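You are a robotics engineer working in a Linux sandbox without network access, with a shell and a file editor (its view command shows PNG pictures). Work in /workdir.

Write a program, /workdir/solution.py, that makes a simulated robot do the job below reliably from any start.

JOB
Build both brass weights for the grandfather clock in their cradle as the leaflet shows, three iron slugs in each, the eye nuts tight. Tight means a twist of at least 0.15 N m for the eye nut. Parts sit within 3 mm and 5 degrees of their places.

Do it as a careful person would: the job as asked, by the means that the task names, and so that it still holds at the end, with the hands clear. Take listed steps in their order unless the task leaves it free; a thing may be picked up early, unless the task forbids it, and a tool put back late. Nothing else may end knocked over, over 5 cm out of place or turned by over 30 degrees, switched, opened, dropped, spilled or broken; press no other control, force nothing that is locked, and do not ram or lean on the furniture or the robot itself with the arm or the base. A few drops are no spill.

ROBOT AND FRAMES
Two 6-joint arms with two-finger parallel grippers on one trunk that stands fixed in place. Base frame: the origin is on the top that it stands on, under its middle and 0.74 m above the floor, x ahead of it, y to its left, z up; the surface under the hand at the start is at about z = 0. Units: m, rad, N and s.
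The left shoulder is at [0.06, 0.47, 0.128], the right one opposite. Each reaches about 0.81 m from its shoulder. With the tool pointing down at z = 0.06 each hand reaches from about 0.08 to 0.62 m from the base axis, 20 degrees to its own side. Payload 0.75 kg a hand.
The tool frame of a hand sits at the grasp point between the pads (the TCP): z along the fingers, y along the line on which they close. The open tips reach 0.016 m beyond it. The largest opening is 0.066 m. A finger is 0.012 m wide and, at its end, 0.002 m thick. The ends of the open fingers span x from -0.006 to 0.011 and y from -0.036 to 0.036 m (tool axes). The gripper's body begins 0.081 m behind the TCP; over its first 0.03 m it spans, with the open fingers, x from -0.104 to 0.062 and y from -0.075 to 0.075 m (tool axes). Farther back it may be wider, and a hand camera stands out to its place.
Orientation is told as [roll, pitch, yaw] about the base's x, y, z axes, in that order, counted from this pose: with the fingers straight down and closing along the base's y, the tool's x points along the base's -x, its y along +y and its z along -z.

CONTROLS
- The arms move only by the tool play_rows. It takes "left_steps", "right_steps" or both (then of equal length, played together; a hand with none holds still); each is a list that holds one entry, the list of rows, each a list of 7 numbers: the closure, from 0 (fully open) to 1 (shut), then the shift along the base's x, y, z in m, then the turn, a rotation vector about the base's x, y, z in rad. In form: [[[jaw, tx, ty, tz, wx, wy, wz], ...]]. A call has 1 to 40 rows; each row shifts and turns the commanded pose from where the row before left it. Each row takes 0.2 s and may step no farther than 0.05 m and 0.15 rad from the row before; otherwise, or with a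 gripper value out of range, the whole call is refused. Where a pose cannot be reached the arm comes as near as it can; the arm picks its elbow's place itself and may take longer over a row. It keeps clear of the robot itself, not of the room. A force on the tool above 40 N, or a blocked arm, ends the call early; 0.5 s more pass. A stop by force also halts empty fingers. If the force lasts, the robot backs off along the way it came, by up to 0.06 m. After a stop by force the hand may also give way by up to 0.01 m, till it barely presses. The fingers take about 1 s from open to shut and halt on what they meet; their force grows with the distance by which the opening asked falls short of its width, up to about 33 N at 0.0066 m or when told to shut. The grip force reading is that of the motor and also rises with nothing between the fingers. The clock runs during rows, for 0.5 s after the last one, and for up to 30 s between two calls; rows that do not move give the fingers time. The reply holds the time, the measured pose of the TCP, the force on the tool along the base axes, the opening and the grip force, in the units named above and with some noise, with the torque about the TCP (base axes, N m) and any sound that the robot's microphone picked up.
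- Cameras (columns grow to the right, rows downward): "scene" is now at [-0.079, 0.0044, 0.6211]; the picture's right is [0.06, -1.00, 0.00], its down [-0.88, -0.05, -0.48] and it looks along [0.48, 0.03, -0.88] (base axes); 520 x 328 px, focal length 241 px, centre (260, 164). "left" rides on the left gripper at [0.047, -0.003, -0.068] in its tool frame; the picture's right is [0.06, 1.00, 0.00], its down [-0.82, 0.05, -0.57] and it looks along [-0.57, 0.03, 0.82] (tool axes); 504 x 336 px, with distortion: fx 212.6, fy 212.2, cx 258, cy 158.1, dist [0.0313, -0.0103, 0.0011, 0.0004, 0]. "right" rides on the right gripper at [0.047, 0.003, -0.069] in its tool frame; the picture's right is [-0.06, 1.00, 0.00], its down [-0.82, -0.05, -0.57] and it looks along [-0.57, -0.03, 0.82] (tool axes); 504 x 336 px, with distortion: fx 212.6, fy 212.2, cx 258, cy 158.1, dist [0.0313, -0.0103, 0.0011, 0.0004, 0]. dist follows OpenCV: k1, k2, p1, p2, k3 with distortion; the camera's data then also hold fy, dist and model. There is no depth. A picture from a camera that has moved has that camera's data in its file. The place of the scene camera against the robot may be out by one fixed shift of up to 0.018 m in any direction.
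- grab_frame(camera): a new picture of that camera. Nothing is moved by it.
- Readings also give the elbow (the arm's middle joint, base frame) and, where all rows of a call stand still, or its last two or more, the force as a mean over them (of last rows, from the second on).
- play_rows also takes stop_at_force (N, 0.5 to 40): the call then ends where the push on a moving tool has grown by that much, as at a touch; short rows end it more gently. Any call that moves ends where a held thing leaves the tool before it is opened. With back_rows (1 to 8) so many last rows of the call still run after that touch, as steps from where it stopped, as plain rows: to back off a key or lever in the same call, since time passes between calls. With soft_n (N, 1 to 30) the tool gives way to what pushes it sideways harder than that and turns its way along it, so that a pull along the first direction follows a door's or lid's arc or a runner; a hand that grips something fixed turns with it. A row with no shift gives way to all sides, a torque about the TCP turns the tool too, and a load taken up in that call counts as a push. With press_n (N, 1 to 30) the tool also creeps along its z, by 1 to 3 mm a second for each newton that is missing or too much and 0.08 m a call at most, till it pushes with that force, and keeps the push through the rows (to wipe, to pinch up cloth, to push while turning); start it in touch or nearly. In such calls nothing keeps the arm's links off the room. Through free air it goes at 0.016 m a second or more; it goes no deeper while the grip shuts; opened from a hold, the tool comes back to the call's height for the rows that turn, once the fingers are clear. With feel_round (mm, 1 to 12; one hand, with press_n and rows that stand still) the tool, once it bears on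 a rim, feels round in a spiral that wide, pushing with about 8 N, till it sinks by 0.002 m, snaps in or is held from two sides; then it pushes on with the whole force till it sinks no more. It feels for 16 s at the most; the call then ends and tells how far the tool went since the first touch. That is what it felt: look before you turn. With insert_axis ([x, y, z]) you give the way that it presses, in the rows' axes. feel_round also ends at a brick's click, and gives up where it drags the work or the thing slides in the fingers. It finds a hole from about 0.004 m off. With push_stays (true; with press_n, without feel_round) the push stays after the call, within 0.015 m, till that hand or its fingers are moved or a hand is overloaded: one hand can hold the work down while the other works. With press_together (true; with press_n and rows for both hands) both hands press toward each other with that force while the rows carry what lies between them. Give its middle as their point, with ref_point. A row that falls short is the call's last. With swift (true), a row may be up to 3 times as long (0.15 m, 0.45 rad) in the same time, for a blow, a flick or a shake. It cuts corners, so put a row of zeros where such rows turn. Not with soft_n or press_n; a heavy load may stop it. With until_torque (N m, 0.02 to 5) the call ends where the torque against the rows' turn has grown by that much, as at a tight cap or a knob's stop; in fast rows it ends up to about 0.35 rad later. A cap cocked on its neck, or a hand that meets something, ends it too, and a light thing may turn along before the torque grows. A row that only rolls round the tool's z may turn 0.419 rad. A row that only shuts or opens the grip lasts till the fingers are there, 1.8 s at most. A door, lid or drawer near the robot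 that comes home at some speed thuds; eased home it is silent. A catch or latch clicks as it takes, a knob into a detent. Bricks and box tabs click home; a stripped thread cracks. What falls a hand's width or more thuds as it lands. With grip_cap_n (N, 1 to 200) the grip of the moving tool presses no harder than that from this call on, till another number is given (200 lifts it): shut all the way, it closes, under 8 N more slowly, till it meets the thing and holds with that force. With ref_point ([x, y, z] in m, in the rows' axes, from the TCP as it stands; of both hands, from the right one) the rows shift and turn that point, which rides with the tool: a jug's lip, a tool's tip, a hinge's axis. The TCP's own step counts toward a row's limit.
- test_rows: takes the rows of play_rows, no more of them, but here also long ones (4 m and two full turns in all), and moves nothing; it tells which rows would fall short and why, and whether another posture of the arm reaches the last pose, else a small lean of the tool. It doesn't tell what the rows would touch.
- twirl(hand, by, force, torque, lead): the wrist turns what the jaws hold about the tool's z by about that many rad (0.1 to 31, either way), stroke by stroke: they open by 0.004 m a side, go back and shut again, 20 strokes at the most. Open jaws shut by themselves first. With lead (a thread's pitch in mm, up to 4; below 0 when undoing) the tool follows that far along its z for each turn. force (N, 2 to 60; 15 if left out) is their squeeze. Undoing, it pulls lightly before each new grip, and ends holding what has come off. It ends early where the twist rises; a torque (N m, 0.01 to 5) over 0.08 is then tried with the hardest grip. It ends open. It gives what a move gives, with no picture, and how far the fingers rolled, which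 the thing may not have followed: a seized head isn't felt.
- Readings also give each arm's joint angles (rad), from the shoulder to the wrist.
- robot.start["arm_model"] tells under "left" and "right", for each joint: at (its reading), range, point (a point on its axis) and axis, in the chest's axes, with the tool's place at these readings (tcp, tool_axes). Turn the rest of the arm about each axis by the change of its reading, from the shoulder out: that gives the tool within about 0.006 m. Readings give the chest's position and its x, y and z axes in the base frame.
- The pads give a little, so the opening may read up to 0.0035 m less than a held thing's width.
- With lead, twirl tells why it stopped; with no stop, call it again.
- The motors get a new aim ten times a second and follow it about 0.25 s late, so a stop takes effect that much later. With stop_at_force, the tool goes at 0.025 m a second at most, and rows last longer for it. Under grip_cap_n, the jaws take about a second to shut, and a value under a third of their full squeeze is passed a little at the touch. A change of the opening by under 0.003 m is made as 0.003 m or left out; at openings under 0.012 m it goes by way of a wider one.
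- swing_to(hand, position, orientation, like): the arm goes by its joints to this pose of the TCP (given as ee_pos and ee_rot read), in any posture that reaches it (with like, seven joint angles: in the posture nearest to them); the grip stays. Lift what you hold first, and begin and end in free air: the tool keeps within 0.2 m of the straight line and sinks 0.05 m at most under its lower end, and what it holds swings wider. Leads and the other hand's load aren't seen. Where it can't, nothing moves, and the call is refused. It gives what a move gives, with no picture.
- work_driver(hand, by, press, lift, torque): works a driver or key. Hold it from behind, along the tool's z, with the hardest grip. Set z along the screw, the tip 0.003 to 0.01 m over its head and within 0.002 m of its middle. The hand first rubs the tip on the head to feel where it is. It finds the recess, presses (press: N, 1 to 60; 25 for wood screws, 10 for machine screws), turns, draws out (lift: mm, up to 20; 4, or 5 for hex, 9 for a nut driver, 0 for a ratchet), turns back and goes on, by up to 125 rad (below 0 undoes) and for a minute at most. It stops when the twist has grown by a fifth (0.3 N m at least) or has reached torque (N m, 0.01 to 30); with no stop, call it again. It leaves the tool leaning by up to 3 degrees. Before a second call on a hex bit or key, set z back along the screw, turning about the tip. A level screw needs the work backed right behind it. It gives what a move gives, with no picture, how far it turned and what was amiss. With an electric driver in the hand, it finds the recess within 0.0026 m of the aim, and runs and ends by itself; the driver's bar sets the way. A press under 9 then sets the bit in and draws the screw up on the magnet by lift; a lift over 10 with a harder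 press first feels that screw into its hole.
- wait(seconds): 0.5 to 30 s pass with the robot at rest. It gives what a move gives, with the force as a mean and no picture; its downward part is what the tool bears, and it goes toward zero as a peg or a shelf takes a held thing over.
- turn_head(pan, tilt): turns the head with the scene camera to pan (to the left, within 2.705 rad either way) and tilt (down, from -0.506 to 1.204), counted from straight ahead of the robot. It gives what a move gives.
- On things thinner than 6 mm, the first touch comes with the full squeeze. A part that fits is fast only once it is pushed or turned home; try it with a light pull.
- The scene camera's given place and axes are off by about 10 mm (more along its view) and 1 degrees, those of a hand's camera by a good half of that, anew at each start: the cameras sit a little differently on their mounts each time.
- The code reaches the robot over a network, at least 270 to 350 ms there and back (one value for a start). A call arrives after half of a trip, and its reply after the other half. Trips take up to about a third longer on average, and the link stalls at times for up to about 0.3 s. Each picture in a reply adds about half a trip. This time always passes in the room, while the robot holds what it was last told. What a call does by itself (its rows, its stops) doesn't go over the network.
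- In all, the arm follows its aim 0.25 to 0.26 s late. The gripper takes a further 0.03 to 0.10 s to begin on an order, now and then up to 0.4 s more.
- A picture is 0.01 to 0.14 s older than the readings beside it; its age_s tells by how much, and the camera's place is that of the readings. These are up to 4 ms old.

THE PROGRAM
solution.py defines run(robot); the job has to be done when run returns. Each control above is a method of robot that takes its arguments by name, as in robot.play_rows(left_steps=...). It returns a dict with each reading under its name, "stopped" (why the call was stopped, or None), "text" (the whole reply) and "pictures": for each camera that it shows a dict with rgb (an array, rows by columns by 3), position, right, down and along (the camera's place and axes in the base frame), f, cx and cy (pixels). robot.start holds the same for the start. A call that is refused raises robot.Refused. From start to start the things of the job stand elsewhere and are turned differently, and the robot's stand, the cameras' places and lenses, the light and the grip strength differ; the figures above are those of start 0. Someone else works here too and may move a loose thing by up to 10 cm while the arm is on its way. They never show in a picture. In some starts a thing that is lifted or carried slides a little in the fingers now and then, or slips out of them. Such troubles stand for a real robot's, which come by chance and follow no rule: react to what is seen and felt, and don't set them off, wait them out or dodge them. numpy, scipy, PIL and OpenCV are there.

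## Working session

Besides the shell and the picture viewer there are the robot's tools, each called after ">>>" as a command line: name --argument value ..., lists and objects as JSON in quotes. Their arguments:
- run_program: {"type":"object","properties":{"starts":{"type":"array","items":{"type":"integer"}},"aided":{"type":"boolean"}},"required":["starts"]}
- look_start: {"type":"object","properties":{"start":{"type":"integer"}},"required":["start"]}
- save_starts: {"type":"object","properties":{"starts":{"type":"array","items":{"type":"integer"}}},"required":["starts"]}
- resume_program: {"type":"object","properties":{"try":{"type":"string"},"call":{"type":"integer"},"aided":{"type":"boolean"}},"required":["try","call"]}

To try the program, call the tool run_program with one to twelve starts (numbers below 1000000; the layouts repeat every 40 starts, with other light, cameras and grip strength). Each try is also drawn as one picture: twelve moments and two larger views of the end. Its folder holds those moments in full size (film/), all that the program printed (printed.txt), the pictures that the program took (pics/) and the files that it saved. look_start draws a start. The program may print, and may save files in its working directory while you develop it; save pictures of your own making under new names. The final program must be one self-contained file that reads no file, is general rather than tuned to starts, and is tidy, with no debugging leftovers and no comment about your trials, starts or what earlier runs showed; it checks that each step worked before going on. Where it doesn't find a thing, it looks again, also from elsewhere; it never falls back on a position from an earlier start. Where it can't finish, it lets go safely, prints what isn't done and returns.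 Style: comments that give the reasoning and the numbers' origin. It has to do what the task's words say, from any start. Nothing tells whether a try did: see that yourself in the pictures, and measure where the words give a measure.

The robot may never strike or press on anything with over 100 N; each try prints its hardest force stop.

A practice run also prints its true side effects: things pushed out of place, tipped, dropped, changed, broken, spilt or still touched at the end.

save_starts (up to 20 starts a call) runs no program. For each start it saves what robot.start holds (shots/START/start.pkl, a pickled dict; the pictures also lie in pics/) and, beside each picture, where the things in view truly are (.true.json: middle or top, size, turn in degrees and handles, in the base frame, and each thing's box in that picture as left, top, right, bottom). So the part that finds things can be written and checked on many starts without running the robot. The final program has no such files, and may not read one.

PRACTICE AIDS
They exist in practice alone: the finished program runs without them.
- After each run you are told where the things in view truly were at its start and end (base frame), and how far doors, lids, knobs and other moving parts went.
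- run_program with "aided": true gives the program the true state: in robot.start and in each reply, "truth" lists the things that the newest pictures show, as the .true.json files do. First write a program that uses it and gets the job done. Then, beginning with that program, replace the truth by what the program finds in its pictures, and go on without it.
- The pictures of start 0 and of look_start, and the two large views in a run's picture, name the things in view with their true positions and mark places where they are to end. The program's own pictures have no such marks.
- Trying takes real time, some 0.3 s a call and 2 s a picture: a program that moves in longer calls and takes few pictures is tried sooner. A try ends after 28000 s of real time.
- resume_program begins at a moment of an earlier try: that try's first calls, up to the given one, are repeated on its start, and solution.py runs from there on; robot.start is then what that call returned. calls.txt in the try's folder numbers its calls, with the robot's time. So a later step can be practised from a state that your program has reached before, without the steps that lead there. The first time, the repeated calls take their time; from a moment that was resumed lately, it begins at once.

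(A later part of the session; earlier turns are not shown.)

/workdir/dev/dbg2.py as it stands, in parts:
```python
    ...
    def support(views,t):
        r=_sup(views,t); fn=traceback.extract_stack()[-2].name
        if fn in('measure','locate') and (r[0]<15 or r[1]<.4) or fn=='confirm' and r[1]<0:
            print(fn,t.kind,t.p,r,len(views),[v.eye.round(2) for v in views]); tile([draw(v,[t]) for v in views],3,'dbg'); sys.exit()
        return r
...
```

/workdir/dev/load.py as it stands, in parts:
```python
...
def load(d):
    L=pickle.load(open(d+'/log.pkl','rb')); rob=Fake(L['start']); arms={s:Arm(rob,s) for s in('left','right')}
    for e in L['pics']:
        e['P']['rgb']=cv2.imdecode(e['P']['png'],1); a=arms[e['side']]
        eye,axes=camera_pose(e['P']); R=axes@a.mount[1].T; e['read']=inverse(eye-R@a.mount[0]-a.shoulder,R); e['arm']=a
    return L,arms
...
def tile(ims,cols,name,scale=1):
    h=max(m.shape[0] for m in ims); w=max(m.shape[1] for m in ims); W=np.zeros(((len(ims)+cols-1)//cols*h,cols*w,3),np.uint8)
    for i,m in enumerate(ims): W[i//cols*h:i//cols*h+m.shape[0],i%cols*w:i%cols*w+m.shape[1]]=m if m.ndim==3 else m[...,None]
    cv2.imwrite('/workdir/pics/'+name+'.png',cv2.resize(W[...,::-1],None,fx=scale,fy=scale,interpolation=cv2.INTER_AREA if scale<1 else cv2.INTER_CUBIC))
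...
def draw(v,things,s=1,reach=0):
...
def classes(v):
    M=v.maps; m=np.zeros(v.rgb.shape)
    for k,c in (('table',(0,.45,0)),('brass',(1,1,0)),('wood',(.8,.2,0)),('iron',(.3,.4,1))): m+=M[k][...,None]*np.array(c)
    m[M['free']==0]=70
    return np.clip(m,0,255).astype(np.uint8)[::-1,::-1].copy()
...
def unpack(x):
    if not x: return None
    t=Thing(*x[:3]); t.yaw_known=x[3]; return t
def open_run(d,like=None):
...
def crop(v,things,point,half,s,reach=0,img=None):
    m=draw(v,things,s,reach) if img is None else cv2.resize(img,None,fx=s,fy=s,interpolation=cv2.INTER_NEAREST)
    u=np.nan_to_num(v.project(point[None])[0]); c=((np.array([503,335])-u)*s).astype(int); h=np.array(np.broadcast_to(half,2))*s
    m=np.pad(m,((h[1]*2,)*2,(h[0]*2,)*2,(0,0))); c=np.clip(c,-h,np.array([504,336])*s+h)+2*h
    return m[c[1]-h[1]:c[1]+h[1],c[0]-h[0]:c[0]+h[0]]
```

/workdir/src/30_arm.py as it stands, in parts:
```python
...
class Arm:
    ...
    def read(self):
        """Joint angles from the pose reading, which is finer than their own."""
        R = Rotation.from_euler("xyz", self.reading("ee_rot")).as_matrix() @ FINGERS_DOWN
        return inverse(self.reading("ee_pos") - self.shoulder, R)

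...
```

```bash
cd /workdir; cat dev/hooks.py dev/load.py; ls runs | tail; cat dev/ev_boss.py
```

```text
# ---- dev only
import pickle, time, traceback, sys
np.set_printoptions(precision=4, suppress=True, linewidth=220)
DIAG = open('diag.txt', 'w')
class Recorder:
    def __init__(s, robot):
        s.robot, s.start, s.Refused = robot, robot.start, robot.Refused
        s.last = robot.start; s.n = 0; s.pics = []; s.truth = robot.start.get('truth'); s.tag = ''; s.events = []; s.checks = {}; s.moves = []; s.extra = {}
    def __getattr__(s, name):
        def call(**kw):
            r = getattr(s.robot, name)(**kw); s.n += 1
            if r.get('truth') is not None: s.truth = r['truth']
            if name == 'grab_frame':
                P = dict(r['pictures'][kw['camera']]); P['png'] = cv2.imencode('.png', P.pop('rgb'))[1]
                s.pics.append(dict(side=kw['camera'], P=P, call=s.n, tag=s.tag, truth=r.get('truth')))
            else:
                s.last = r
                if r.get('stopped'): diag('STOP', r['stopped'][:150])
                t = r.get('text', '')
                for line in t.split('\n'):
                    if any(w in line for w in ('sound', 'thud', 'click', 'crack', 'short')): diag('TEXT', line[:160])
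            return r
        return call
    def save(s):
        st = {k: v for k, v in s.start.items() if k != 'pictures'}
        st['pictures'] = {c: {k: v for k, v in P.items() if k != 'rgb'} for c, P in s.start.get('pictures', {}).items()}
        pickle.dump(dict(start=st, pics=s.pics, events=s.events, checks=s.checks, moves=s.moves, **s.extra), open('log.pkl', 'wb'))
REC = None
def diag(*a): print(REC.n, int(REC.last.get('clock', 0)), *a, file=DIAG, flush=True)
def mm(v): return np.round(np.asarray(v) * 1000, 1).tolist()
_KIND = {'weight spindle': 'spindle', 'iron slug': 'slug', 'brass shell': 'shell', 'brass top': 'top', 'eye nut': 'nut'}
def versus(t, views):
    c = [x for v in views for x in REC.pics[v.number]['truth'] or [] if _KIND.get(x['name']) == t.kind]
    if not c: return ''
    x = min(c[::-1], key=lambda x: norm(np.array(x['centre']) - t.middle))
    return 'err %s tilt %.1f/%s yaw %.1f/%s' % (mm(t.middle - x['centre']), np.degrees(np.arccos(min(1, t.R[2, 2]))), x['tilt'], np.degrees(bearing(t.R[:, 0])), x['yaw'])
def pack(t): return t and (t.kind, t.p.copy(), t.R.copy(), t.yaw_known)
def unpack(x):
    if not x: return None
    t = Thing(*x[:3]); t.yaw_known = x[3]; return t
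def packv(views): return [(v.number, v.screens) for v in views]
def hook(owner, name):
    def deco(f):
        old = getattr(owner, name) if owner else globals()[name]
        def new(*a, **k): return f(old, *a, **k)
        setattr(owner, name, new) if owner else globals().__setitem__(name, new)
    return deco
@hook(Job, 'view')
def _(old, job, arm):
    v = old(job, arm); v.number = len(REC.pics) - 1; return v
@hook(None, 'support')
def _(old, views, t):
    r = old(views, t); fn = sys._getframe(3).f_code.co_name if sys._getframe(2).f_code.co_name == 'new' else sys._getframe(2).f_code.co_name
    if fn in ('measure', 'locate', 'in_place', 'inspect'):
        diag('  ', fn, t.kind, mm(t.p), 'sup %.0f %.2f' % r, 'pics', [v.number for v in views], versus(t, views)); REC.events.append((fn, packv(views), pack(t)))
    return r
@hook(Job, 'measure')
def _(old, job, arm, views, references=()):
    before = arm.held.copy(); REC.events.append(('before', packv(views), pack(before.carried_by(*arm.pose())), arm.pose(), [pack(t) for t in references]))
    r = old(job, arm, views, references)
    diag('   in hand moved', mm(arm.held.middle - before.middle), np.degrees(to_rotvec(arm.held.R @ before.R.T)).round(1), 'refs', [mm(a.along(a.height) - b.along(b.height)) for a, b in zip(r, references)]); return r
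@hook(None, 'boss_yaw')
def _(old, views, t):
    REC.events.append(('boss', packv(views), pack(t))); y = old(views, t); u = t.copy(); u.R = u.R @ turn(2, y); diag('   boss', versus(u, views)); return y
@hook(Arm, 'lower')
def _(old, arm, p, R, tight=()):
    n = REC.n; arm.trace = []; t0 = arm.trailing(); left = old(arm, p, R, tight); e = arm.pose()[0] - p
    diag('   lower', arm.side, 'left', mm(left), 'err', mm(e), 'calls', REC.n - n, ' '.join('%.1f:%.1f,%.1f/%.0f' % (*(1000 * (x - p))[[2, 0, 1]], 1000 * (t - t0)) for x, t in arm.trace)); arm.trace = None; return left
@hook(Arm, 'glide')
def _(old, arm, *a, **k):
    old(arm, *a, **k)
    if getattr(arm, 'trace', None) is not None: arm.trace.append((arm.pose()[0], arm.trailing()))
@hook(Arm, 'play')
def _(old, arm, rows, **k):
    r = old(arm, rows, **k); REC.moves.append((REC.n, arm.side, arm.command.copy(), arm.goal.copy(), arm.q, arm.held and arm.held.kind, arm.jaw, float(arm.reading('opening')), np.r_[arm.reading('ft_force'), arm.reading('wrist_torque')])); return r
@hook(Arm, 'roll')
def _(old, arm, angle, **k):
    r = old(arm, angle, **k); diag('   roll %.2f q6 %.2f twist %.2f open %.4f' % (angle, arm.q[5], arm.twist(), arm.reading('opening')), mm(arm.pose()[0] - arm.pose(arm.goal)[0])); return r
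def _tell(name):
    @hook(Job, name)
    def _(old, job, *a):
        diag(name.upper(), *[getattr(x, 'side', None) or (x.kind + str(mm(x.p)) if isinstance(x, Thing) else x if isinstance(x, int) else '') for x in a])
        try: return old(job, *a)
        except Trouble as e: diag('TROUBLE', e); raise
for _n in ('pick', 'put_on', 'relay', 'drag', 'search', 'set_aside', 'tighten', 'recover', 'find_boss'): _tell(_n)
@hook(Job, 'release')
def _(old, job, arm):
    h = arm.held; diag('   release', h.kind, 'finger tilt %.0f' % np.degrees(np.arccos(-h.R[2, 2])), 'open', float(arm.reading('opening')), 'q', arm.q.round(2)); return old(job, arm)
def checkpoint(job):
    s = job.scene
    REC.checks[REC.n] = dict(fix=[pack(t) for t in s.fixtures], loose=[pack(t) for t in s.loose], steps=list(s.steps), ground=s.ground, slack={i: pack(t) for i, t in job.slack_nuts.items()},
        arms=[dict(held=pack(a.held), table=a.lens.table, free=np.packbits(a.lens.free), **{k: copy.deepcopy(getattr(a, k)) for k in ('errors', 'jaw', 'mount', 'way_out', 'command', 'goal', 'trim', 'sliding', 'reply') if k != 'reply'},
                   reply={k: v for k, v in a.reply.items() if k not in ('pictures', 'text', 'truth', 'arm_model')}) for a in job.arms])
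    diag('CHECKPOINT', s.steps)
for _n in ('advance', 'tighten'):
    @hook(Job, _n)
    def _(old, job, *a): checkpoint(job); return old(job, *a)
def restore(robot, C):
    job = Job.__new__(Job); job.robot = robot; job.arms = []
    for side, d in zip(('left', 'right'), C['arms']):
        a = Arm.__new__(Arm); a.robot, a.side, a.shoulder = robot, side, np.array([0.06, 0.47 if side == 'left' else -0.47, 0.128])
        for k in ('errors', 'jaw', 'mount', 'way_out', 'command', 'goal', 'trim', 'sliding', 'reply'): setattr(a, k, d[k])
        a.held = unpack(d['held']); a.lens = Lens.__new__(Lens); a.lens.table = d['table']; a.lens.free = np.unpackbits(d['free'])[:336 * 504].reshape(336, 504) > 0; job.arms.append(a)
    job.arms[0].other, job.arms[1].other = job.arms[::-1]
    job.scene = Scene([unpack(t) for t in C['fix']], [unpack(t) for t in C['loose']], np.ones(GRID.shape[:2], bool)); job.scene.ground = C['ground']
    for i in (0, 1): job.scene.set_steps(i, C['steps'][i])
    job.slack_nuts = {i: unpack(t) for i, t in C['slack'].items()}; job.last_seen = np.zeros(3); job.setbacks = 0; job.random = np.random.default_rng(0)
    return job
@hook(Job, 'survey')
def _(old, job):
    old(job); s = job.scene; T = [x for e in REC.pics for x in e['truth'] or []]
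    diag('SURVEY', len(s.loose), 'missing', s.missing(), 'cradle', mm(s.cradle.p), 'cpu %.0f' % time.process_time())
    if T: diag('   errs', [(t.kind, mm(min((t.middle - x['centre'] for x in T if _KIND.get(x['name']) == t.kind), key=norm, default=0))) for t in s.loose])
RESUME = None
_run = run
def run(robot):
    global REC
    REC = robot = Recorder(robot)
    try:
        if not RESUME: return _run(robot)
        job = restore(robot, pickle.load(open('/workdir/runs/%s/log.pkl' % RESUME[0], 'rb'))['checks'][RESUME[1]])
        try: job.build()
        except Trouble as e: print('Giving up', e)
        job.finish(); job.report()
    except Exception: print(traceback.format_exc()[-1500:])
    finally: robot.save(); print('clock', robot.last.get('clock'), 'calls', robot.n, 'cpu %.0f' % time.process_time())
import sys,glob,pickle,time
for f in sorted(glob.glob('/workdir/src/*.py')): exec(compile(open(f).read(),f,'exec'))
np.set_printoptions(precision=4,suppress=True,linewidth=220)
class Fake:
    def __init__(s,start): s.start=start
    def swing_to(s,**kw): return s.start
def load(d):
    L=pickle.load(open(d+'/log.pkl','rb')); rob=Fake(L['start']); arms={s:Arm(rob,s) for s in('left','right')}
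    for e in L['pics']:
        e['P']['rgb']=cv2.imdecode(e['P']['png'],1); a=arms[e['side']]
        eye,axes=camera_pose(e['P']); R=axes@a.mount[1].T; e['read']=inverse(eye-R@a.mount[0]-a.shoulder,R); e['arm']=a
    return L,arms
def truths(pics):
    T=[]
    for e in pics:
        for t in e['truth'] or []:
            if not any(o['name']==t['name'] and norm(np.array(o['centre'])-t['centre'])<0.005 for o in T): T.append(t)
    return T
KIND={'weight spindle':'spindle','iron slug':'slug','brass shell':'shell','brass top':'top','eye nut':'nut'}
def tile(ims,cols,name,scale=1):
    h=max(m.shape[0] for m in ims); w=max(m.shape[1] for m in ims); W=np.zeros(((len(ims)+cols-1)//cols*h,cols*w,3),np.uint8)
    for i,m in enumerate(ims): W[i//cols*h:i//cols*h+m.shape[0],i%cols*w:i%cols*w+m.shape[1]]=m if m.ndim==3 else m[...,None]
    cv2.imwrite('/workdir/pics/'+name+'.png',cv2.resize(W[...,::-1],None,fx=scale,fy=scale,interpolation=cv2.INTER_AREA if scale<1 else cv2.INTER_CUBIC))
def views_of(L,arms,n=24):
    for s,a in arms.items(): a.lens=Lens([e['P'] for e in L['pics'][:n] if e['side']==s])
    return [View(e['arm'],e['P'],e['read']) for e in L['pics'][:n]]
def true_thing(t):
    k=KIND.get(t['name']) or {'parts board':'board','leaflet':'leaflet'}[t['name']]; c=np.array(t['centre']); y=rad(t['yaw'])
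    if k in('board','leaflet'): return Thing(k,c*[1,1,0],turn(2,y+np.pi/2))
    R=turn(2,y)@turn(0,rad(t['tilt']))
    if k=='nut': R=R@turn(2,np.pi/2)
    th=Thing(k,c,R); th.p=c-R[:,2]*th.height/2
    if t['tilt']==0 and abs(th.p[2])<0.002: th.p[2]=0
    return th
def draw(v,things,s=1,reach=0):
    m=cv2.resize(v.rgb,None,fx=s,fy=s,interpolation=cv2.INTER_CUBIC)
    for t in things:
        for mat,X,n in v.outline(t):
            uv=v.project(X)
            if reach: d,w=v.edges(mat,X,n,reach)
            for i,u in enumerate(uv):
                cv2.circle(m,tuple(np.int32(((u+.5)*s-.5)*16)),8,(255,0,255),-1,cv2.LINE_AA,4)
                if reach and w[i]>0.3: cv2.circle(m,tuple(np.int32(((u+n[i]*d[i]+.5)*s-.5)*16)),8,(0,255,255),-1,cv2.LINE_AA,4)
    return m[::-1,::-1].copy()
def classes(v):
    M=v.maps; m=np.zeros(v.rgb.shape)
    for k,c in (('table',(0,.45,0)),('brass',(1,1,0)),('wood',(.8,.2,0)),('iron',(.3,.4,1))): m+=M[k][...,None]*np.array(c)
    m[M['free']==0]=70
    return np.clip(m,0,255).astype(np.uint8)[::-1,::-1].copy()
def true_calibration(L,arms,V,rough=True):
    if rough: align_landmarks(V,list(arms.values()))
    T=[true_thing(t) for t in truths(L['pics'][:len(V)])]; T=[t for t in T if t.kind in('slug','shell','top') or t.kind=='spindle' and t.upright]
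    P=[t.p.copy() for t in T]
    fit(V,T,(9,7,5,4),spread=np.array([.01,.01,0,0,0,0]),calibrate=True)
    for r in ((6,4),(3,),(2,2)):
        for t,p in zip(T,P): t.p=p.copy()
        fit(V,T,r,spread=np.array([.0002,.0002,0,0,0,0]),calibrate=True)
    return T
def unpack(x):
    if not x: return None
    t=Thing(*x[:3]); t.yaw_known=x[3]; return t
def open_run(d,like=None):
    d=d if d.startswith('runs') else 'runs/'+d
    L=pickle.load(open(d+'/log.pkl','rb')); C=L['checks'][min(L['checks'])]; arms={}
    for side,c in zip(('left','right'),C['arms']):
        a=Arm.__new__(Arm); a.side=side; a.shoulder=np.array([.06,.47 if side=='left' else -.47,.128]); a.errors=c['errors']; a.mount=c['mount']; a.reply=c['reply']; a.held=None; a.jaw=0
        a.lens=Lens.__new__(Lens); a.lens.table=c['table']; a.lens.free=np.unpackbits(c['free'])[:336*504].reshape(336,504)>0; arms[side]=a
    arms['left'].other,arms['right'].other=arms['right'],arms['left']
    def view(n,screens=None):
        e=L['pics'][n]; P=dict(e['P']); P['rgb']=cv2.imdecode(P['png'],1); a=arms[e['side']]
        eye,axes=camera_pose(P); R=axes@a.mount[1].T; v=View(a,P,inverse(eye-R@a.mount[0]-a.shoulder,R)); v.number=n; v.truth=e['truth']
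        if screens is not None: v.screens=screens
        return v
    L['view']=view; L['views']=lambda pv:[view(*x) for x in pv]; L['arms']=arms
    return L
def true_of(views,t):
    c=[x for v in views for x in v.truth or [] if KIND.get(x['name'])==t.kind]
    return min(c[::-1],key=lambda x:norm(np.array(x['centre'])-t.middle)) if c else None
def crop(v,things,point,half,s,reach=0,img=None):
    m=draw(v,things,s,reach) if img is None else cv2.resize(img,None,fx=s,fy=s,interpolation=cv2.INTER_NEAREST)
    u=np.nan_to_num(v.project(point[None])[0]); c=((np.array([503,335])-u)*s).astype(int); h=np.array(np.broadcast_to(half,2))*s
    m=np.pad(m,((h[1]*2,)*2,(h[0]*2,)*2,(0,0))); c=np.clip(c,-h,np.array([504,336])*s+h)+2*h
    return m[c[1]-h[1]:c[1]+h[1],c[0]-h[0]:c[0]+h[0]]
026_start41
026_start42
026_start43
026_start49
026_start58
026_start68
027_start81
027_start83
027_start87
027_start90
exec(open('dev/load.py').read())
ims=[]
for d in sys.argv[1:]:
    L=open_run(d)
    for e in L['events']:
        if e[0]=='boss':
            V=L['views'](e[1]); t=unpack(e[2]); x=true_of(V,t)
            y=boss_yaw(V,t); u=t.copy(); u.R=t.R@turn(2,y); print(d,round(np.degrees(wrap(bearing(u.R[:,0])-rad(x['yaw']),np.pi/2)),1),[int(np.degrees(wrap(bearing(t.p-v.eye)-rad(x['yaw']),np.pi/2))) for v in V],[round(norm(t.p-v.eye),2) for v in V])
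            u.R=t.R@turn(2,rad(x['yaw'])-bearing(t.R[:,0]))
            ims+=[crop(v,[u],t.along(.012),(30,22),4) for v in V]
tile(ims,6,'dbg')
```

```bash
cd /workdir; cat runs/027_start81/diag.txt; cat runs/027_start81/printed.txt; ls runs/027_start81
```

```text
54 118 SURVEY 14 missing [] cradle [328.8, -71.1, 0.0] cpu 23
54 118    errs [('spindle', [-1.2, -1.4, 0.5]), ('top', [-2.7, -1.0, -0.5]), ('top', [-1.8, -0.8, -0.5]), ('shell', [-1.8, -0.5, -0.0]), ('shell', [-2.4, -1.6, 0.0]), ('spindle', [-0.8, -0.8, 0.5]), ('nut', [-4.0, -2.7, 0.6]), ('nut', [0.3, 0.9, 0.6]), ('slug', [-1.3, -1.3, -0.0]), ('slug', [-1.7, -0.3, -0.0]), ('slug', [0.2, -0.8, -0.0]), ('slug', [-0.9, -0.6, -0.0]), ('slug', [0.3, -1.3, -0.0]), ('slug', [-1.5, -1.4, 0.0])]
54 118 CHECKPOINT [0, 0]
54 118 PICK right spindle[449.8, -150.4, 0.0] 
56 143    locate spindle [449.3, -149.6, 0.0] sup 154 0.95 pics [24] err [-1.7, -0.6, 0.5] tilt 0.0/0 yaw -13.2/-50.0
67 163    lower right left -1.1 err [0.2, -0.4, -1.1] calls 7 82.1:0.4,-0.3/-1 63.7:-0.8,0.7/1 45.2:-1.5,1.9/2 25.9:-1.3,1.7/3 6.0:-1.0,0.5/3 2.3:-0.9,0.7/2 -1.1:0.2,-0.4/1
69 167 PUT_ON right 0
69 167 FIND_BOSS right 0
77 188    measure spindle [328.2, -130.9, 170.8] sup 365 0.93 pics [26, 27, 28, 29] err [-2.0, -0.9, -0.7] tilt 0.9/0 yaw 90.0/53.0
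77 188    in hand moved [1.3, -1.1, -1.2] [-0.6 -0.3  0.3] refs []
77 188    boss err [-2.0, -0.9, -0.7] tilt 0.9/0 yaw 138.0/53.0
84 212    measure spindle [331.3, -129.3, 123.6] sup 178 0.85 pics [30, 31, 32] err [-1.5, -1.3, 0.1] tilt 1.4/1 yaw 89.8/5.0
84 212    in hand moved [-0.5, -1.5, 0.5] [-0.8 -0.3  1. ] refs [[-0.1, 0.1, -0.1]]
95 228    lower right left -0.1 err [-0.4, 0.2, -0.1] calls 9 17.9:-1.2,-0.9/-0 14.8:-0.8,0.1/-1 12.8:0.0,-0.3/-0 11.2:-0.4,0.5/1 10.4:-0.2,1.1/2 10.1:0.2,2.2/5 5.0:-1.1,1.0/2 2.5:-1.3,1.1/2 -0.1:-0.4,0.2/2
95 228    release spindle finger tilt 39 open 0.005 q [ 1.18  0.18  1.94 -0.84  0.92  1.63]
100 234    in_place spindle [328.2, -129.6, 9.3] sup 156 0.93 pics [33, 34] err [-2.1, -0.1, -0.2] tilt 0.4/0 yaw 90.3/0.0
100 234 CHECKPOINT [1, 0]
100 234 PICK left spindle[112.2, 281.2, 0.0] 
103 243    locate spindle [110.8, 281.1, 0.0] sup 141 0.94 pics [35] err [-2.2, -0.9, 0.5] tilt 0.0/0 yaw 5.2/-173.0
116 270    lower left left -0.7 err [0.1, 0.1, -0.7] calls 8 85.7:-0.2,0.7/-0 66.2:0.7,-0.5/0 46.1:-0.1,0.7/-0 26.1:0.3,0.2/-0 5.5:-0.3,0.6/-1 3.7:-0.2,0.7/-0 1.0:0.0,0.7/-0 -0.7:0.1,0.1/-1
118 273 PUT_ON left 1
118 273 FIND_BOSS left 1
126 296    measure spindle [328.7, -10.7, 170.9] sup 391 0.98 pics [37, 38, 39, 40] err [-0.8, -0.6, 0.4] tilt 0.3/0 yaw 109.0/-69.0
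126 296    in hand moved [0.3, 0.8, -1.0] [1.2 0.2 0.2] refs []
126 296    boss err [-0.8, -0.6, 0.4] tilt 0.3/0 yaw -162.5/-69.0
133 320    measure spindle [329.8, -11.1, 126.5] sup 226 0.97 pics [41, 42, 43] err [-1.5, -0.1, -0.0] tilt 0.2/0 yaw -90.2/3.0
133 320    in hand moved [0.4, -0.0, -0.0] [-0.   0.1  0.1] refs [[-0.2, -0.2, -0.1]]
147 339    lower left left -0.5 err [0.6, 1.1, -0.5] calls 9 19.5:-0.9,-0.5/2 17.0:-0.9,0.4/1 11.4:-1.2,0.8/-2 9.9:-0.3,0.1/-1 8.7:0.1,-0.2/1 7.6:0.3,-0.1/2 4.2:0.5,0.2/2 2.3:0.6,0.0/3 -0.5:0.6,1.1/3
147 339    release spindle finger tilt 52 open 0.005 q [-1.35  0.71  1.17  0.94  1.39 -1.82]
152 344    in_place spindle [328.9, -11.1, 9.9] sup 127 0.88 pics [44, 45] err [-1.5, -0.7, 0.4] tilt 0.3/0 yaw -89.9/1.0
152 344 CHECKPOINT [1, 1]
152 344 PICK left slug[194.5, 167.6, -0.0] 
155 355    locate slug [193.9, 168.0, 0.0] sup 66 0.89 pics [46] err [-2.1, -1.0, 0.0] tilt 0.0/0 yaw -7.5/31.0
157 359    locate slug [193.1, 168.0, 0.0] sup 42 0.66 pics [47] err [-2.9, -1.0, 0.0] tilt 0.0/0 yaw -7.5/31.0
161 365    lower left left 0.0 err [-0.8, 1.9, 0.0] calls 3 16.2:-0.6,0.0/-0 4.3:-0.7,1.4/-0 0.0:-0.8,1.9/-2
163 369 PUT_ON left 1
167 378    measure slug [339.1, -8.3, 223.7] sup 112 0.68 pics [48, 49] err [-1.3, -0.2, 0.6] tilt 3.8/4 yaw -39.7/-1.0
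167 378    in hand moved [-0.5, -0.0, 1.3] [ 0.1  0.1 -0.4] refs [[0.0, 0.0, 0.1], [0.6, -0.5, -0.1]]
184 403    lower left left 0.2 err [-0.5, 0.6, 0.2] calls 13 151.5:0.6,0.6/-4 151.2:0.6,0.6/-2 147.2:0.6,-0.2/-4 140.5:0.1,0.1/-8 127.1:-0.3,0.6/-1 108.6:-0.9,0.5/-0 90.2:-0.7,-0.1/1 69.3:0.2,-0.1/0 50.8:-0.4,0.7/2 30.3:-0.7,0.2/1 10.2:-0.6,0.6/1 4.3:-0.6,0.2/1 0.2:-0.5,0.6/-0
184 403    release slug finger tilt 51 open 0.0475 q [-1.35  0.73  1.26  0.95  1.28 -1.87]
188 407    in_place slug [329.4, -11.8, 32.6] sup 36 0.86 pics [50, 51] err [-0.6, -0.9, -0.4] tilt 0.5/0 yaw -40.2/-1.0
188 407 CHECKPOINT [1, 2]
188 407 PICK left slug[293.3, 218.7, 0.0] 
191 418    locate slug [292.2, 219.5, 0.0] sup 65 0.92 pics [52] err [-0.8, -0.5, -0.0] tilt 0.0/0 yaw 37.6/61.0
194 429    locate slug [293.8, 219.5, 0.0] sup 59 0.89 pics [53] err [0.8, -0.5, -0.0] tilt 0.0/0 yaw 37.6/61.0
199 436    lower left left -1.1 err [-0.1, 0.4, -1.1] calls 4 14.6:0.1,-0.1/-1 4.4:-1.0,0.2/-1 1.3:0.5,0.1/-2 -1.1:-0.1,0.4/-2
201 440 PUT_ON left 0
206 457    measure slug [336.3, -131.0, 221.2] sup 89 0.55 pics [54, 55] err [-1.8, -0.3, 0.2] tilt 3.2/3 yaw 160.3/-176.0
206 457    in hand moved [-1.8, 0.6, 0.1] [-0.7  0.   0.5] refs [[-0.0, -0.0, 0.0], [-0.6, -0.2, -0.0]]
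216 471    lower left left 150.5 err [1.2, 3.0, 159.6] calls 7 151.0:-0.0,1.1/0 149.2:1.1,1.0/1 149.3:1.3,1.4/3 147.3:0.9,1.2/4 148.3:1.8,2.2/7 150.5:1.4,2.6/12
216 471 TROUBLE the slug stuck 151 mm above its place
216 471 RECOVER
217 472 CHECKPOINT [1, 2]
217 472 PUT_ON left 0
222 482    measure slug [334.3, -130.7, 220.9] sup 81 0.54 pics [56, 57] err [-1.5, -0.5, 0.9] tilt 2.2/2 yaw 160.0/-177.0
222 482    in hand moved [-0.0, -0.2, 0.2] [ 0.1  0.3 -0.3] refs [[0.0, -0.0, 0.0], [-0.8, 0.1, -0.0]]
235 500    lower left left 98.6 err [-1.2, 2.3, 104.2] calls 8 150.6:-0.0,-0.1/1 149.5:-0.0,0.1/3 147.0:0.1,-0.2/3 145.2:-0.3,-0.2/3 122.5:-0.7,0.7/1 109.2:-0.6,1.4/7 98.6:-1.7,0.9/17
235 500 TROUBLE the slug stuck 99 mm above its place
235 500 RECOVER
236 502 CHECKPOINT [1, 2]
236 502 PUT_ON left 0
241 511    measure slug [333.3, -130.4, 220.2] sup 103 0.64 pics [58, 59] err [-1.7, -0.1, 0.1] tilt 2.9/3 yaw 159.7/-177.0
241 511    in hand moved [0.6, 0.2, -0.2] [ 0.1 -0.5 -0.1] refs [[-0.0, -0.1, -0.0], [-1.1, -0.0, -0.1]]
255 534    lower left left 0.2 err [0.0, 0.8, 0.2] calls 12 152.4:0.1,-0.8/-4 147.8:0.3,-0.3/-6 141.9:0.3,-0.6/-9 119.9:0.6,-0.4/-11 97.3:1.1,2.4/-14 91.6:2.0,0.3/1 71.6:1.7,0.7/0 52.4:0.8,0.7/1 31.9:0.3,0.4/0 12.5:0.1,0.6/1 2.3:0.2,0.8/-1 0.2:0.0,0.8/-0
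255 534    release slug finger tilt 51 open 0.0475 q [-1.32  0.79  1.15  0.97  0.74 -1.39]
259 538    in_place slug [327.4, -131.3, 32.6] sup 37 0.85 pics [60, 61] err [-1.7, -1.4, -0.4] tilt 0.3/0 yaw 159.9/-177.0
259 538 CHECKPOINT [2, 2]
259 538 PICK left slug[259.1, 358.4, 0.0] 
262 549    locate slug [258.7, 359.2, 0.0] sup 66 0.89 pics [62] err [-1.3, 0.2, -0.0] tilt 0.0/0 yaw 0.1/173.0
264 552    locate slug [258.3, 359.0, 0.0] sup 50 0.60 pics [63] err [-1.7, 0.0, -0.0] tilt 0.0/0 yaw 0.1/173.0
269 559    lower left left -2.0 err [-0.9, -0.9, -2.0] calls 4 16.7:-0.7,0.2/0 4.1:-0.7,-0.9/0 0.9:-0.9,-1.1/-1 -2.0:-0.9,-0.9/-2
271 563 PUT_ON left 1
275 574    measure slug [330.1, -8.9, 215.1] sup 54 0.44 pics [64, 65] err [-1.6, -0.6, 1.1] tilt 1.9/1 yaw -150.0/23.0
275 574    in hand moved [-0.2, 0.2, -1.3] [-0.3  2.6  0.6] refs [[-0.1, 0.0, 0.1], [0.3, 0.9, -0.1]]
289 593    lower left left 107.3 err [-0.9, 2.1, 107.9] calls 9 115.8:0.3,0.3/2 113.3:0.5,0.4/2 112.6:0.4,0.4/4 111.7:1.8,1.6/5 110.0:0.9,0.9/6 108.3:0.7,0.7/7 107.4:-0.1,1.0/8 107.3:-0.0,0.7/11
289 593 TROUBLE the slug stuck 107 mm above its place
289 593 RECOVER
290 594 CHECKPOINT [2, 2]
290 594 PUT_ON left 1
295 608    measure slug [326.5, -16.2, 216.9] sup 88 0.56 pics [66, 67] err [-1.0, -0.8, 0.9] tilt 3.9/5 yaw 170.0/-17.0
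295 608    in hand moved [0.3, 0.5, 0.1] [-0.1 -2.1  0.2] refs [[-0.0, 0.0, 0.1], [0.9, 1.0, 0.0]]
314 635    lower left left 0.8 err [0.6, -0.0, 0.8] calls 14 115.6:0.8,-0.1/2 109.5:1.4,-0.4/-2 105.7:1.2,0.2/-3 102.8:0.3,0.3/-4 82.8:-0.2,0.5/-4 68.8:-0.8,-0.1/2 51.3:-0.3,0.4/5 31.1:-0.8,0.3/4 8.3:-0.4,-0.3/2 4.9:-0.5,0.2/2 1.8:-0.4,0.0/2 0.9:0.3,0.4/3 0.8:0.6,0.1/4
314 635    release slug finger tilt 33 open 0.0479 q [-0.91  0.46  1.44 -0.54  0.91  1.1 ]
318 639    in_place slug [330.0, -10.9, 75.0] sup 69 0.81 pics [68, 69] err [-1.1, -0.9, 0.0] tilt 0.3/0 yaw 169.9/-17.0
318 639 CHECKPOINT [2, 3]
318 639 PICK right slug[247.3, 67.7, 0.0] 
321 647    locate slug [248.0, 67.8, 0.0] sup 72 0.92 pics [70] err [-1.0, -0.2, -0.0] tilt 0.0/0 yaw 29.4/176.0
323 650    locate slug [248.0, 67.9, 0.0] sup 51 0.54 pics [71] err [-1.0, -0.1, -0.0] tilt 0.0/0 yaw 29.4/176.0
329 659    lower right left -0.9 err [0.5, -0.9, -0.9] calls 4 15.6:0.4,0.6/2 4.5:0.3,-0.5/2 2.3:0.5,-0.7/2 -0.9:0.5,-0.9/2
331 663 PUT_ON right 0
335 672    measure slug [332.8, -129.8, 214.0] sup 68 0.57 pics [72, 73] err [-1.8, 0.0, 1.9] tilt 2.9/2 yaw -10.4/137.0
335 672    in hand moved [0.6, -0.2, -2.8] [ 1.  -0.7 -0.2] refs [[0.0, -0.0, 0.0], [-0.5, 0.5, 0.1]]
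356 701    lower right left 2.1 err [-0.5, -0.1, 2.2] calls 16 118.5:0.5,-0.0/5 115.1:0.3,-0.5/6 113.4:0.2,-0.8/6 110.2:0.3,-0.4/6 109.1:0.4,-0.5/7 105.0:0.0,0.1/5 103.3:0.0,0.4/6 83.9:-1.1,-0.1/7 63.6:-0.8,1.2/7 44.2:-1.1,0.3/7 23.3:-1.2,0.3/6 3.5:-1.3,0.8/5 2.4:-0.6,0.2/7 2.1:-0.3,0.1/9 2.1:-0.3,0.1/12
356 701    release slug finger tilt 31 open 0.0482 q [ 1.12  0.42  1.5  -0.5   1.46  2.12]
360 705    in_place slug [328.3, -132.3, 74.8] sup 66 0.76 pics [74, 75] err [-1.8, -1.5, -0.2] tilt 0.5/0 yaw -10.2/138.0
360 705 CHECKPOINT [3, 3]
360 705 PICK left slug[548.2, 295.2, 0.0] 
363 715    locate slug [547.9, 295.6, 0.0] sup 46 0.73 pics [76] err [-0.1, -0.4, -0.0] tilt 0.0/0 yaw 10.7/95.0
365 719    locate slug [547.1, 295.2, 0.0] sup 29 0.36 pics [77] err [-0.9, -0.8, -0.0] tilt 0.0/0 yaw 10.7/95.0
365 719 TROUBLE a slug is not where it was
365 719 RECOVER
366 721 SEARCH
372 735 CHECKPOINT [3, 3]
372 735 PICK left slug[546.6, 295.5, 0.0] 
374 739    locate slug [547.3, 296.1, 0.0] sup 50 0.75 pics [81] err [-0.7, 0.1, 0.0] tilt 0.0/0 yaw -72.2/95.0
376 748    locate slug [548.1, 294.6, 0.0] sup 26 0.36 pics [82] err [0.1, -1.4, 0.0] tilt 0.0/0 yaw -72.2/95.0
376 748 TROUBLE a slug is not where it was
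376 748 RECOVER
377 749 SEARCH
383 763 CHECKPOINT [3, 3]
383 763 PICK left slug[547.9, 295.8, -0.0] 
385 767    locate slug [547.6, 296.2, -0.0] sup 40 0.59 pics [86] err [-0.4, 0.2, 0.0] tilt 0.0/0 yaw -5.0/95.0
387 776    locate slug [548.6, 297.0, -0.0] sup 7 0.13 pics [87] err [0.6, 1.0, 0.0] tilt 0.0/0 yaw -5.0/95.0
387 776 TROUBLE a slug is not where it was
387 776 RECOVER
388 778 SEARCH
394 795 CHECKPOINT [3, 3]
394 795 PICK left slug[546.6, 294.8, -0.0] 
396 799    locate slug [548.8, 295.3, -0.0] sup 36 0.57 pics [91] err [0.8, -0.7, 0.0] tilt 0.0/0 yaw -51.4/95.0
398 803    locate slug [548.0, 294.5, -0.0] sup 23 0.34 pics [92] err [-0.0, -1.5, 0.0] tilt 0.0/0 yaw -51.4/95.0
398 803 TROUBLE a slug is not where it was
398 803 RECOVER
400 809 RECOVER
Trying again, as the slug stuck 151 mm above its place.
Trying again, as the slug stuck 99 mm above its place.
Trying again, as the slug stuck 107 mm above its place.
Trying again, as a slug is not where it was.
Trying again, as a slug is not where it was.
Trying again, as a slug is not where it was.
Trying again, as a slug is not where it was.
Giving up, as a slug is not where it was.
Weight 1: not done: slug, shell, top, nut.
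Weight 2: not done: slug, shell, top, nut.
clock 809.5 calls 400 cpu 34
calls.txt
diag.txt
film
film.png
log.pkl
pics
printed.txt
solution.py
```

```bash
cd /workdir; cat > dev/ev_sup.py <<'E'
exec(open('dev/load.py').read())
ims=[]
lim=float(sys.argv[1])
for d in sys.argv[2:]:
    L=open_run(d)
    for e in L['events']:
        if e[0] in('locate','measure','in_place'):
            V=L['views'](e[1]); t=unpack(e[2])
            c,s=support(V,t)
            if s<lim:
                for v in V:
                    cc,ss=support([v],t)
                    if ss<lim and len(ims)<36:
                        print(d,e[0],t.kind,v.number,round(cc),round(ss,2),'level',v.level)
                        ims+=[crop(v,[t],t.middle,(60,50),2,2),crop(v,[t],t.middle,(60,50),2,img=classes(v))]
tile(ims,6,'dbg')
E
OMP_NUM_THREADS=1 python dev/ev_sup.py 0.45 027_start81 027_start90 027_start83 027_start87
```

```text
027_start81 measure slug 65 29 0.34 level 100.81115
027_start81 locate slug 77 29 0.36 level 95.72244
027_start81 locate slug 82 26 0.36 level 100.8792
027_start81 locate slug 87 7 0.13 level 88.43973
027_start81 locate slug 92 23 0.34 level 91.364876
027_start90 measure slug 52 3 0.03 level 105.91345
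027_start90 measure slug 53 21 0.42 level 115.57353
027_start90 measure slug 54 -6 -0.06 level 105.732216
027_start90 measure slug 56 16 0.15 level 103.16862
027_start90 measure slug 57 21 0.42 level 116.21356
027_start90 measure slug 58 -6 -0.06 level 95.5347
```

View /workdir/pics/dbg.png

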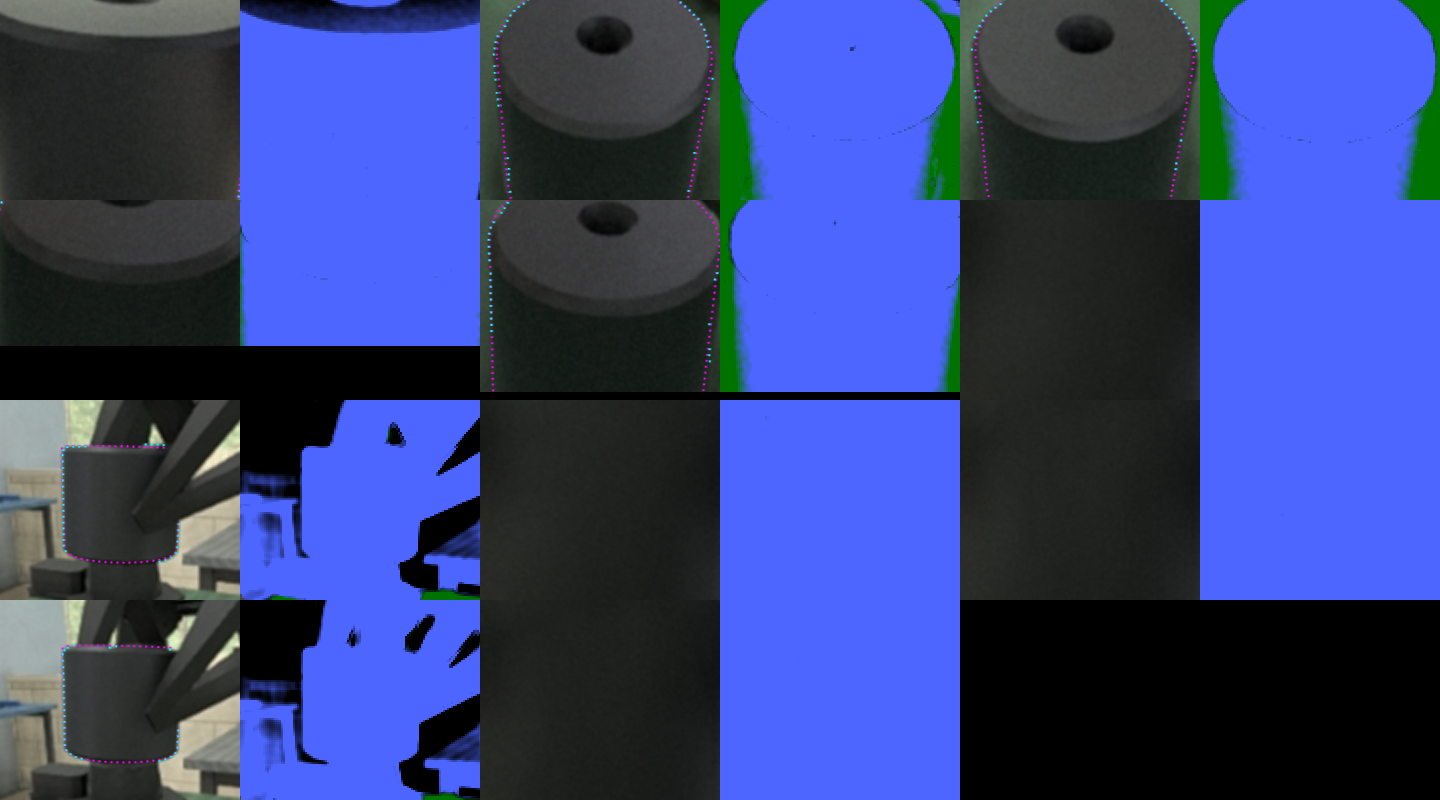

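```bash
cd /workdir; cat > dev/full.py <<'E'
exec(open('dev/load.py').read())
L=open_run(sys.argv[1]); ims=[]
for n in map(int,sys.argv[2:]):
    for e in L['events']:
        if e[0] in('locate','measure','in_place','inspect') and n in [x[0] for x in e[1]]:
            v=[v for v in L['views'](e[1]) if v.number==n][0]; ims.append(draw(v,[unpack(e[2])],1,2)); break
    else: ims.append(draw(L['view'](n),[]))
tile(ims,3,'dbg')
E
OMP_NUM_THREADS=1 python dev/full.py 027_start90 51 52 53 54 56 58; cp pics/dbg.png pics/dbg2.png;  OMP_NUM_THREADS=1 python dev/full.py 027_start81 47 48 49 64 65 77 87 68 69
```

```text
(no output)
```

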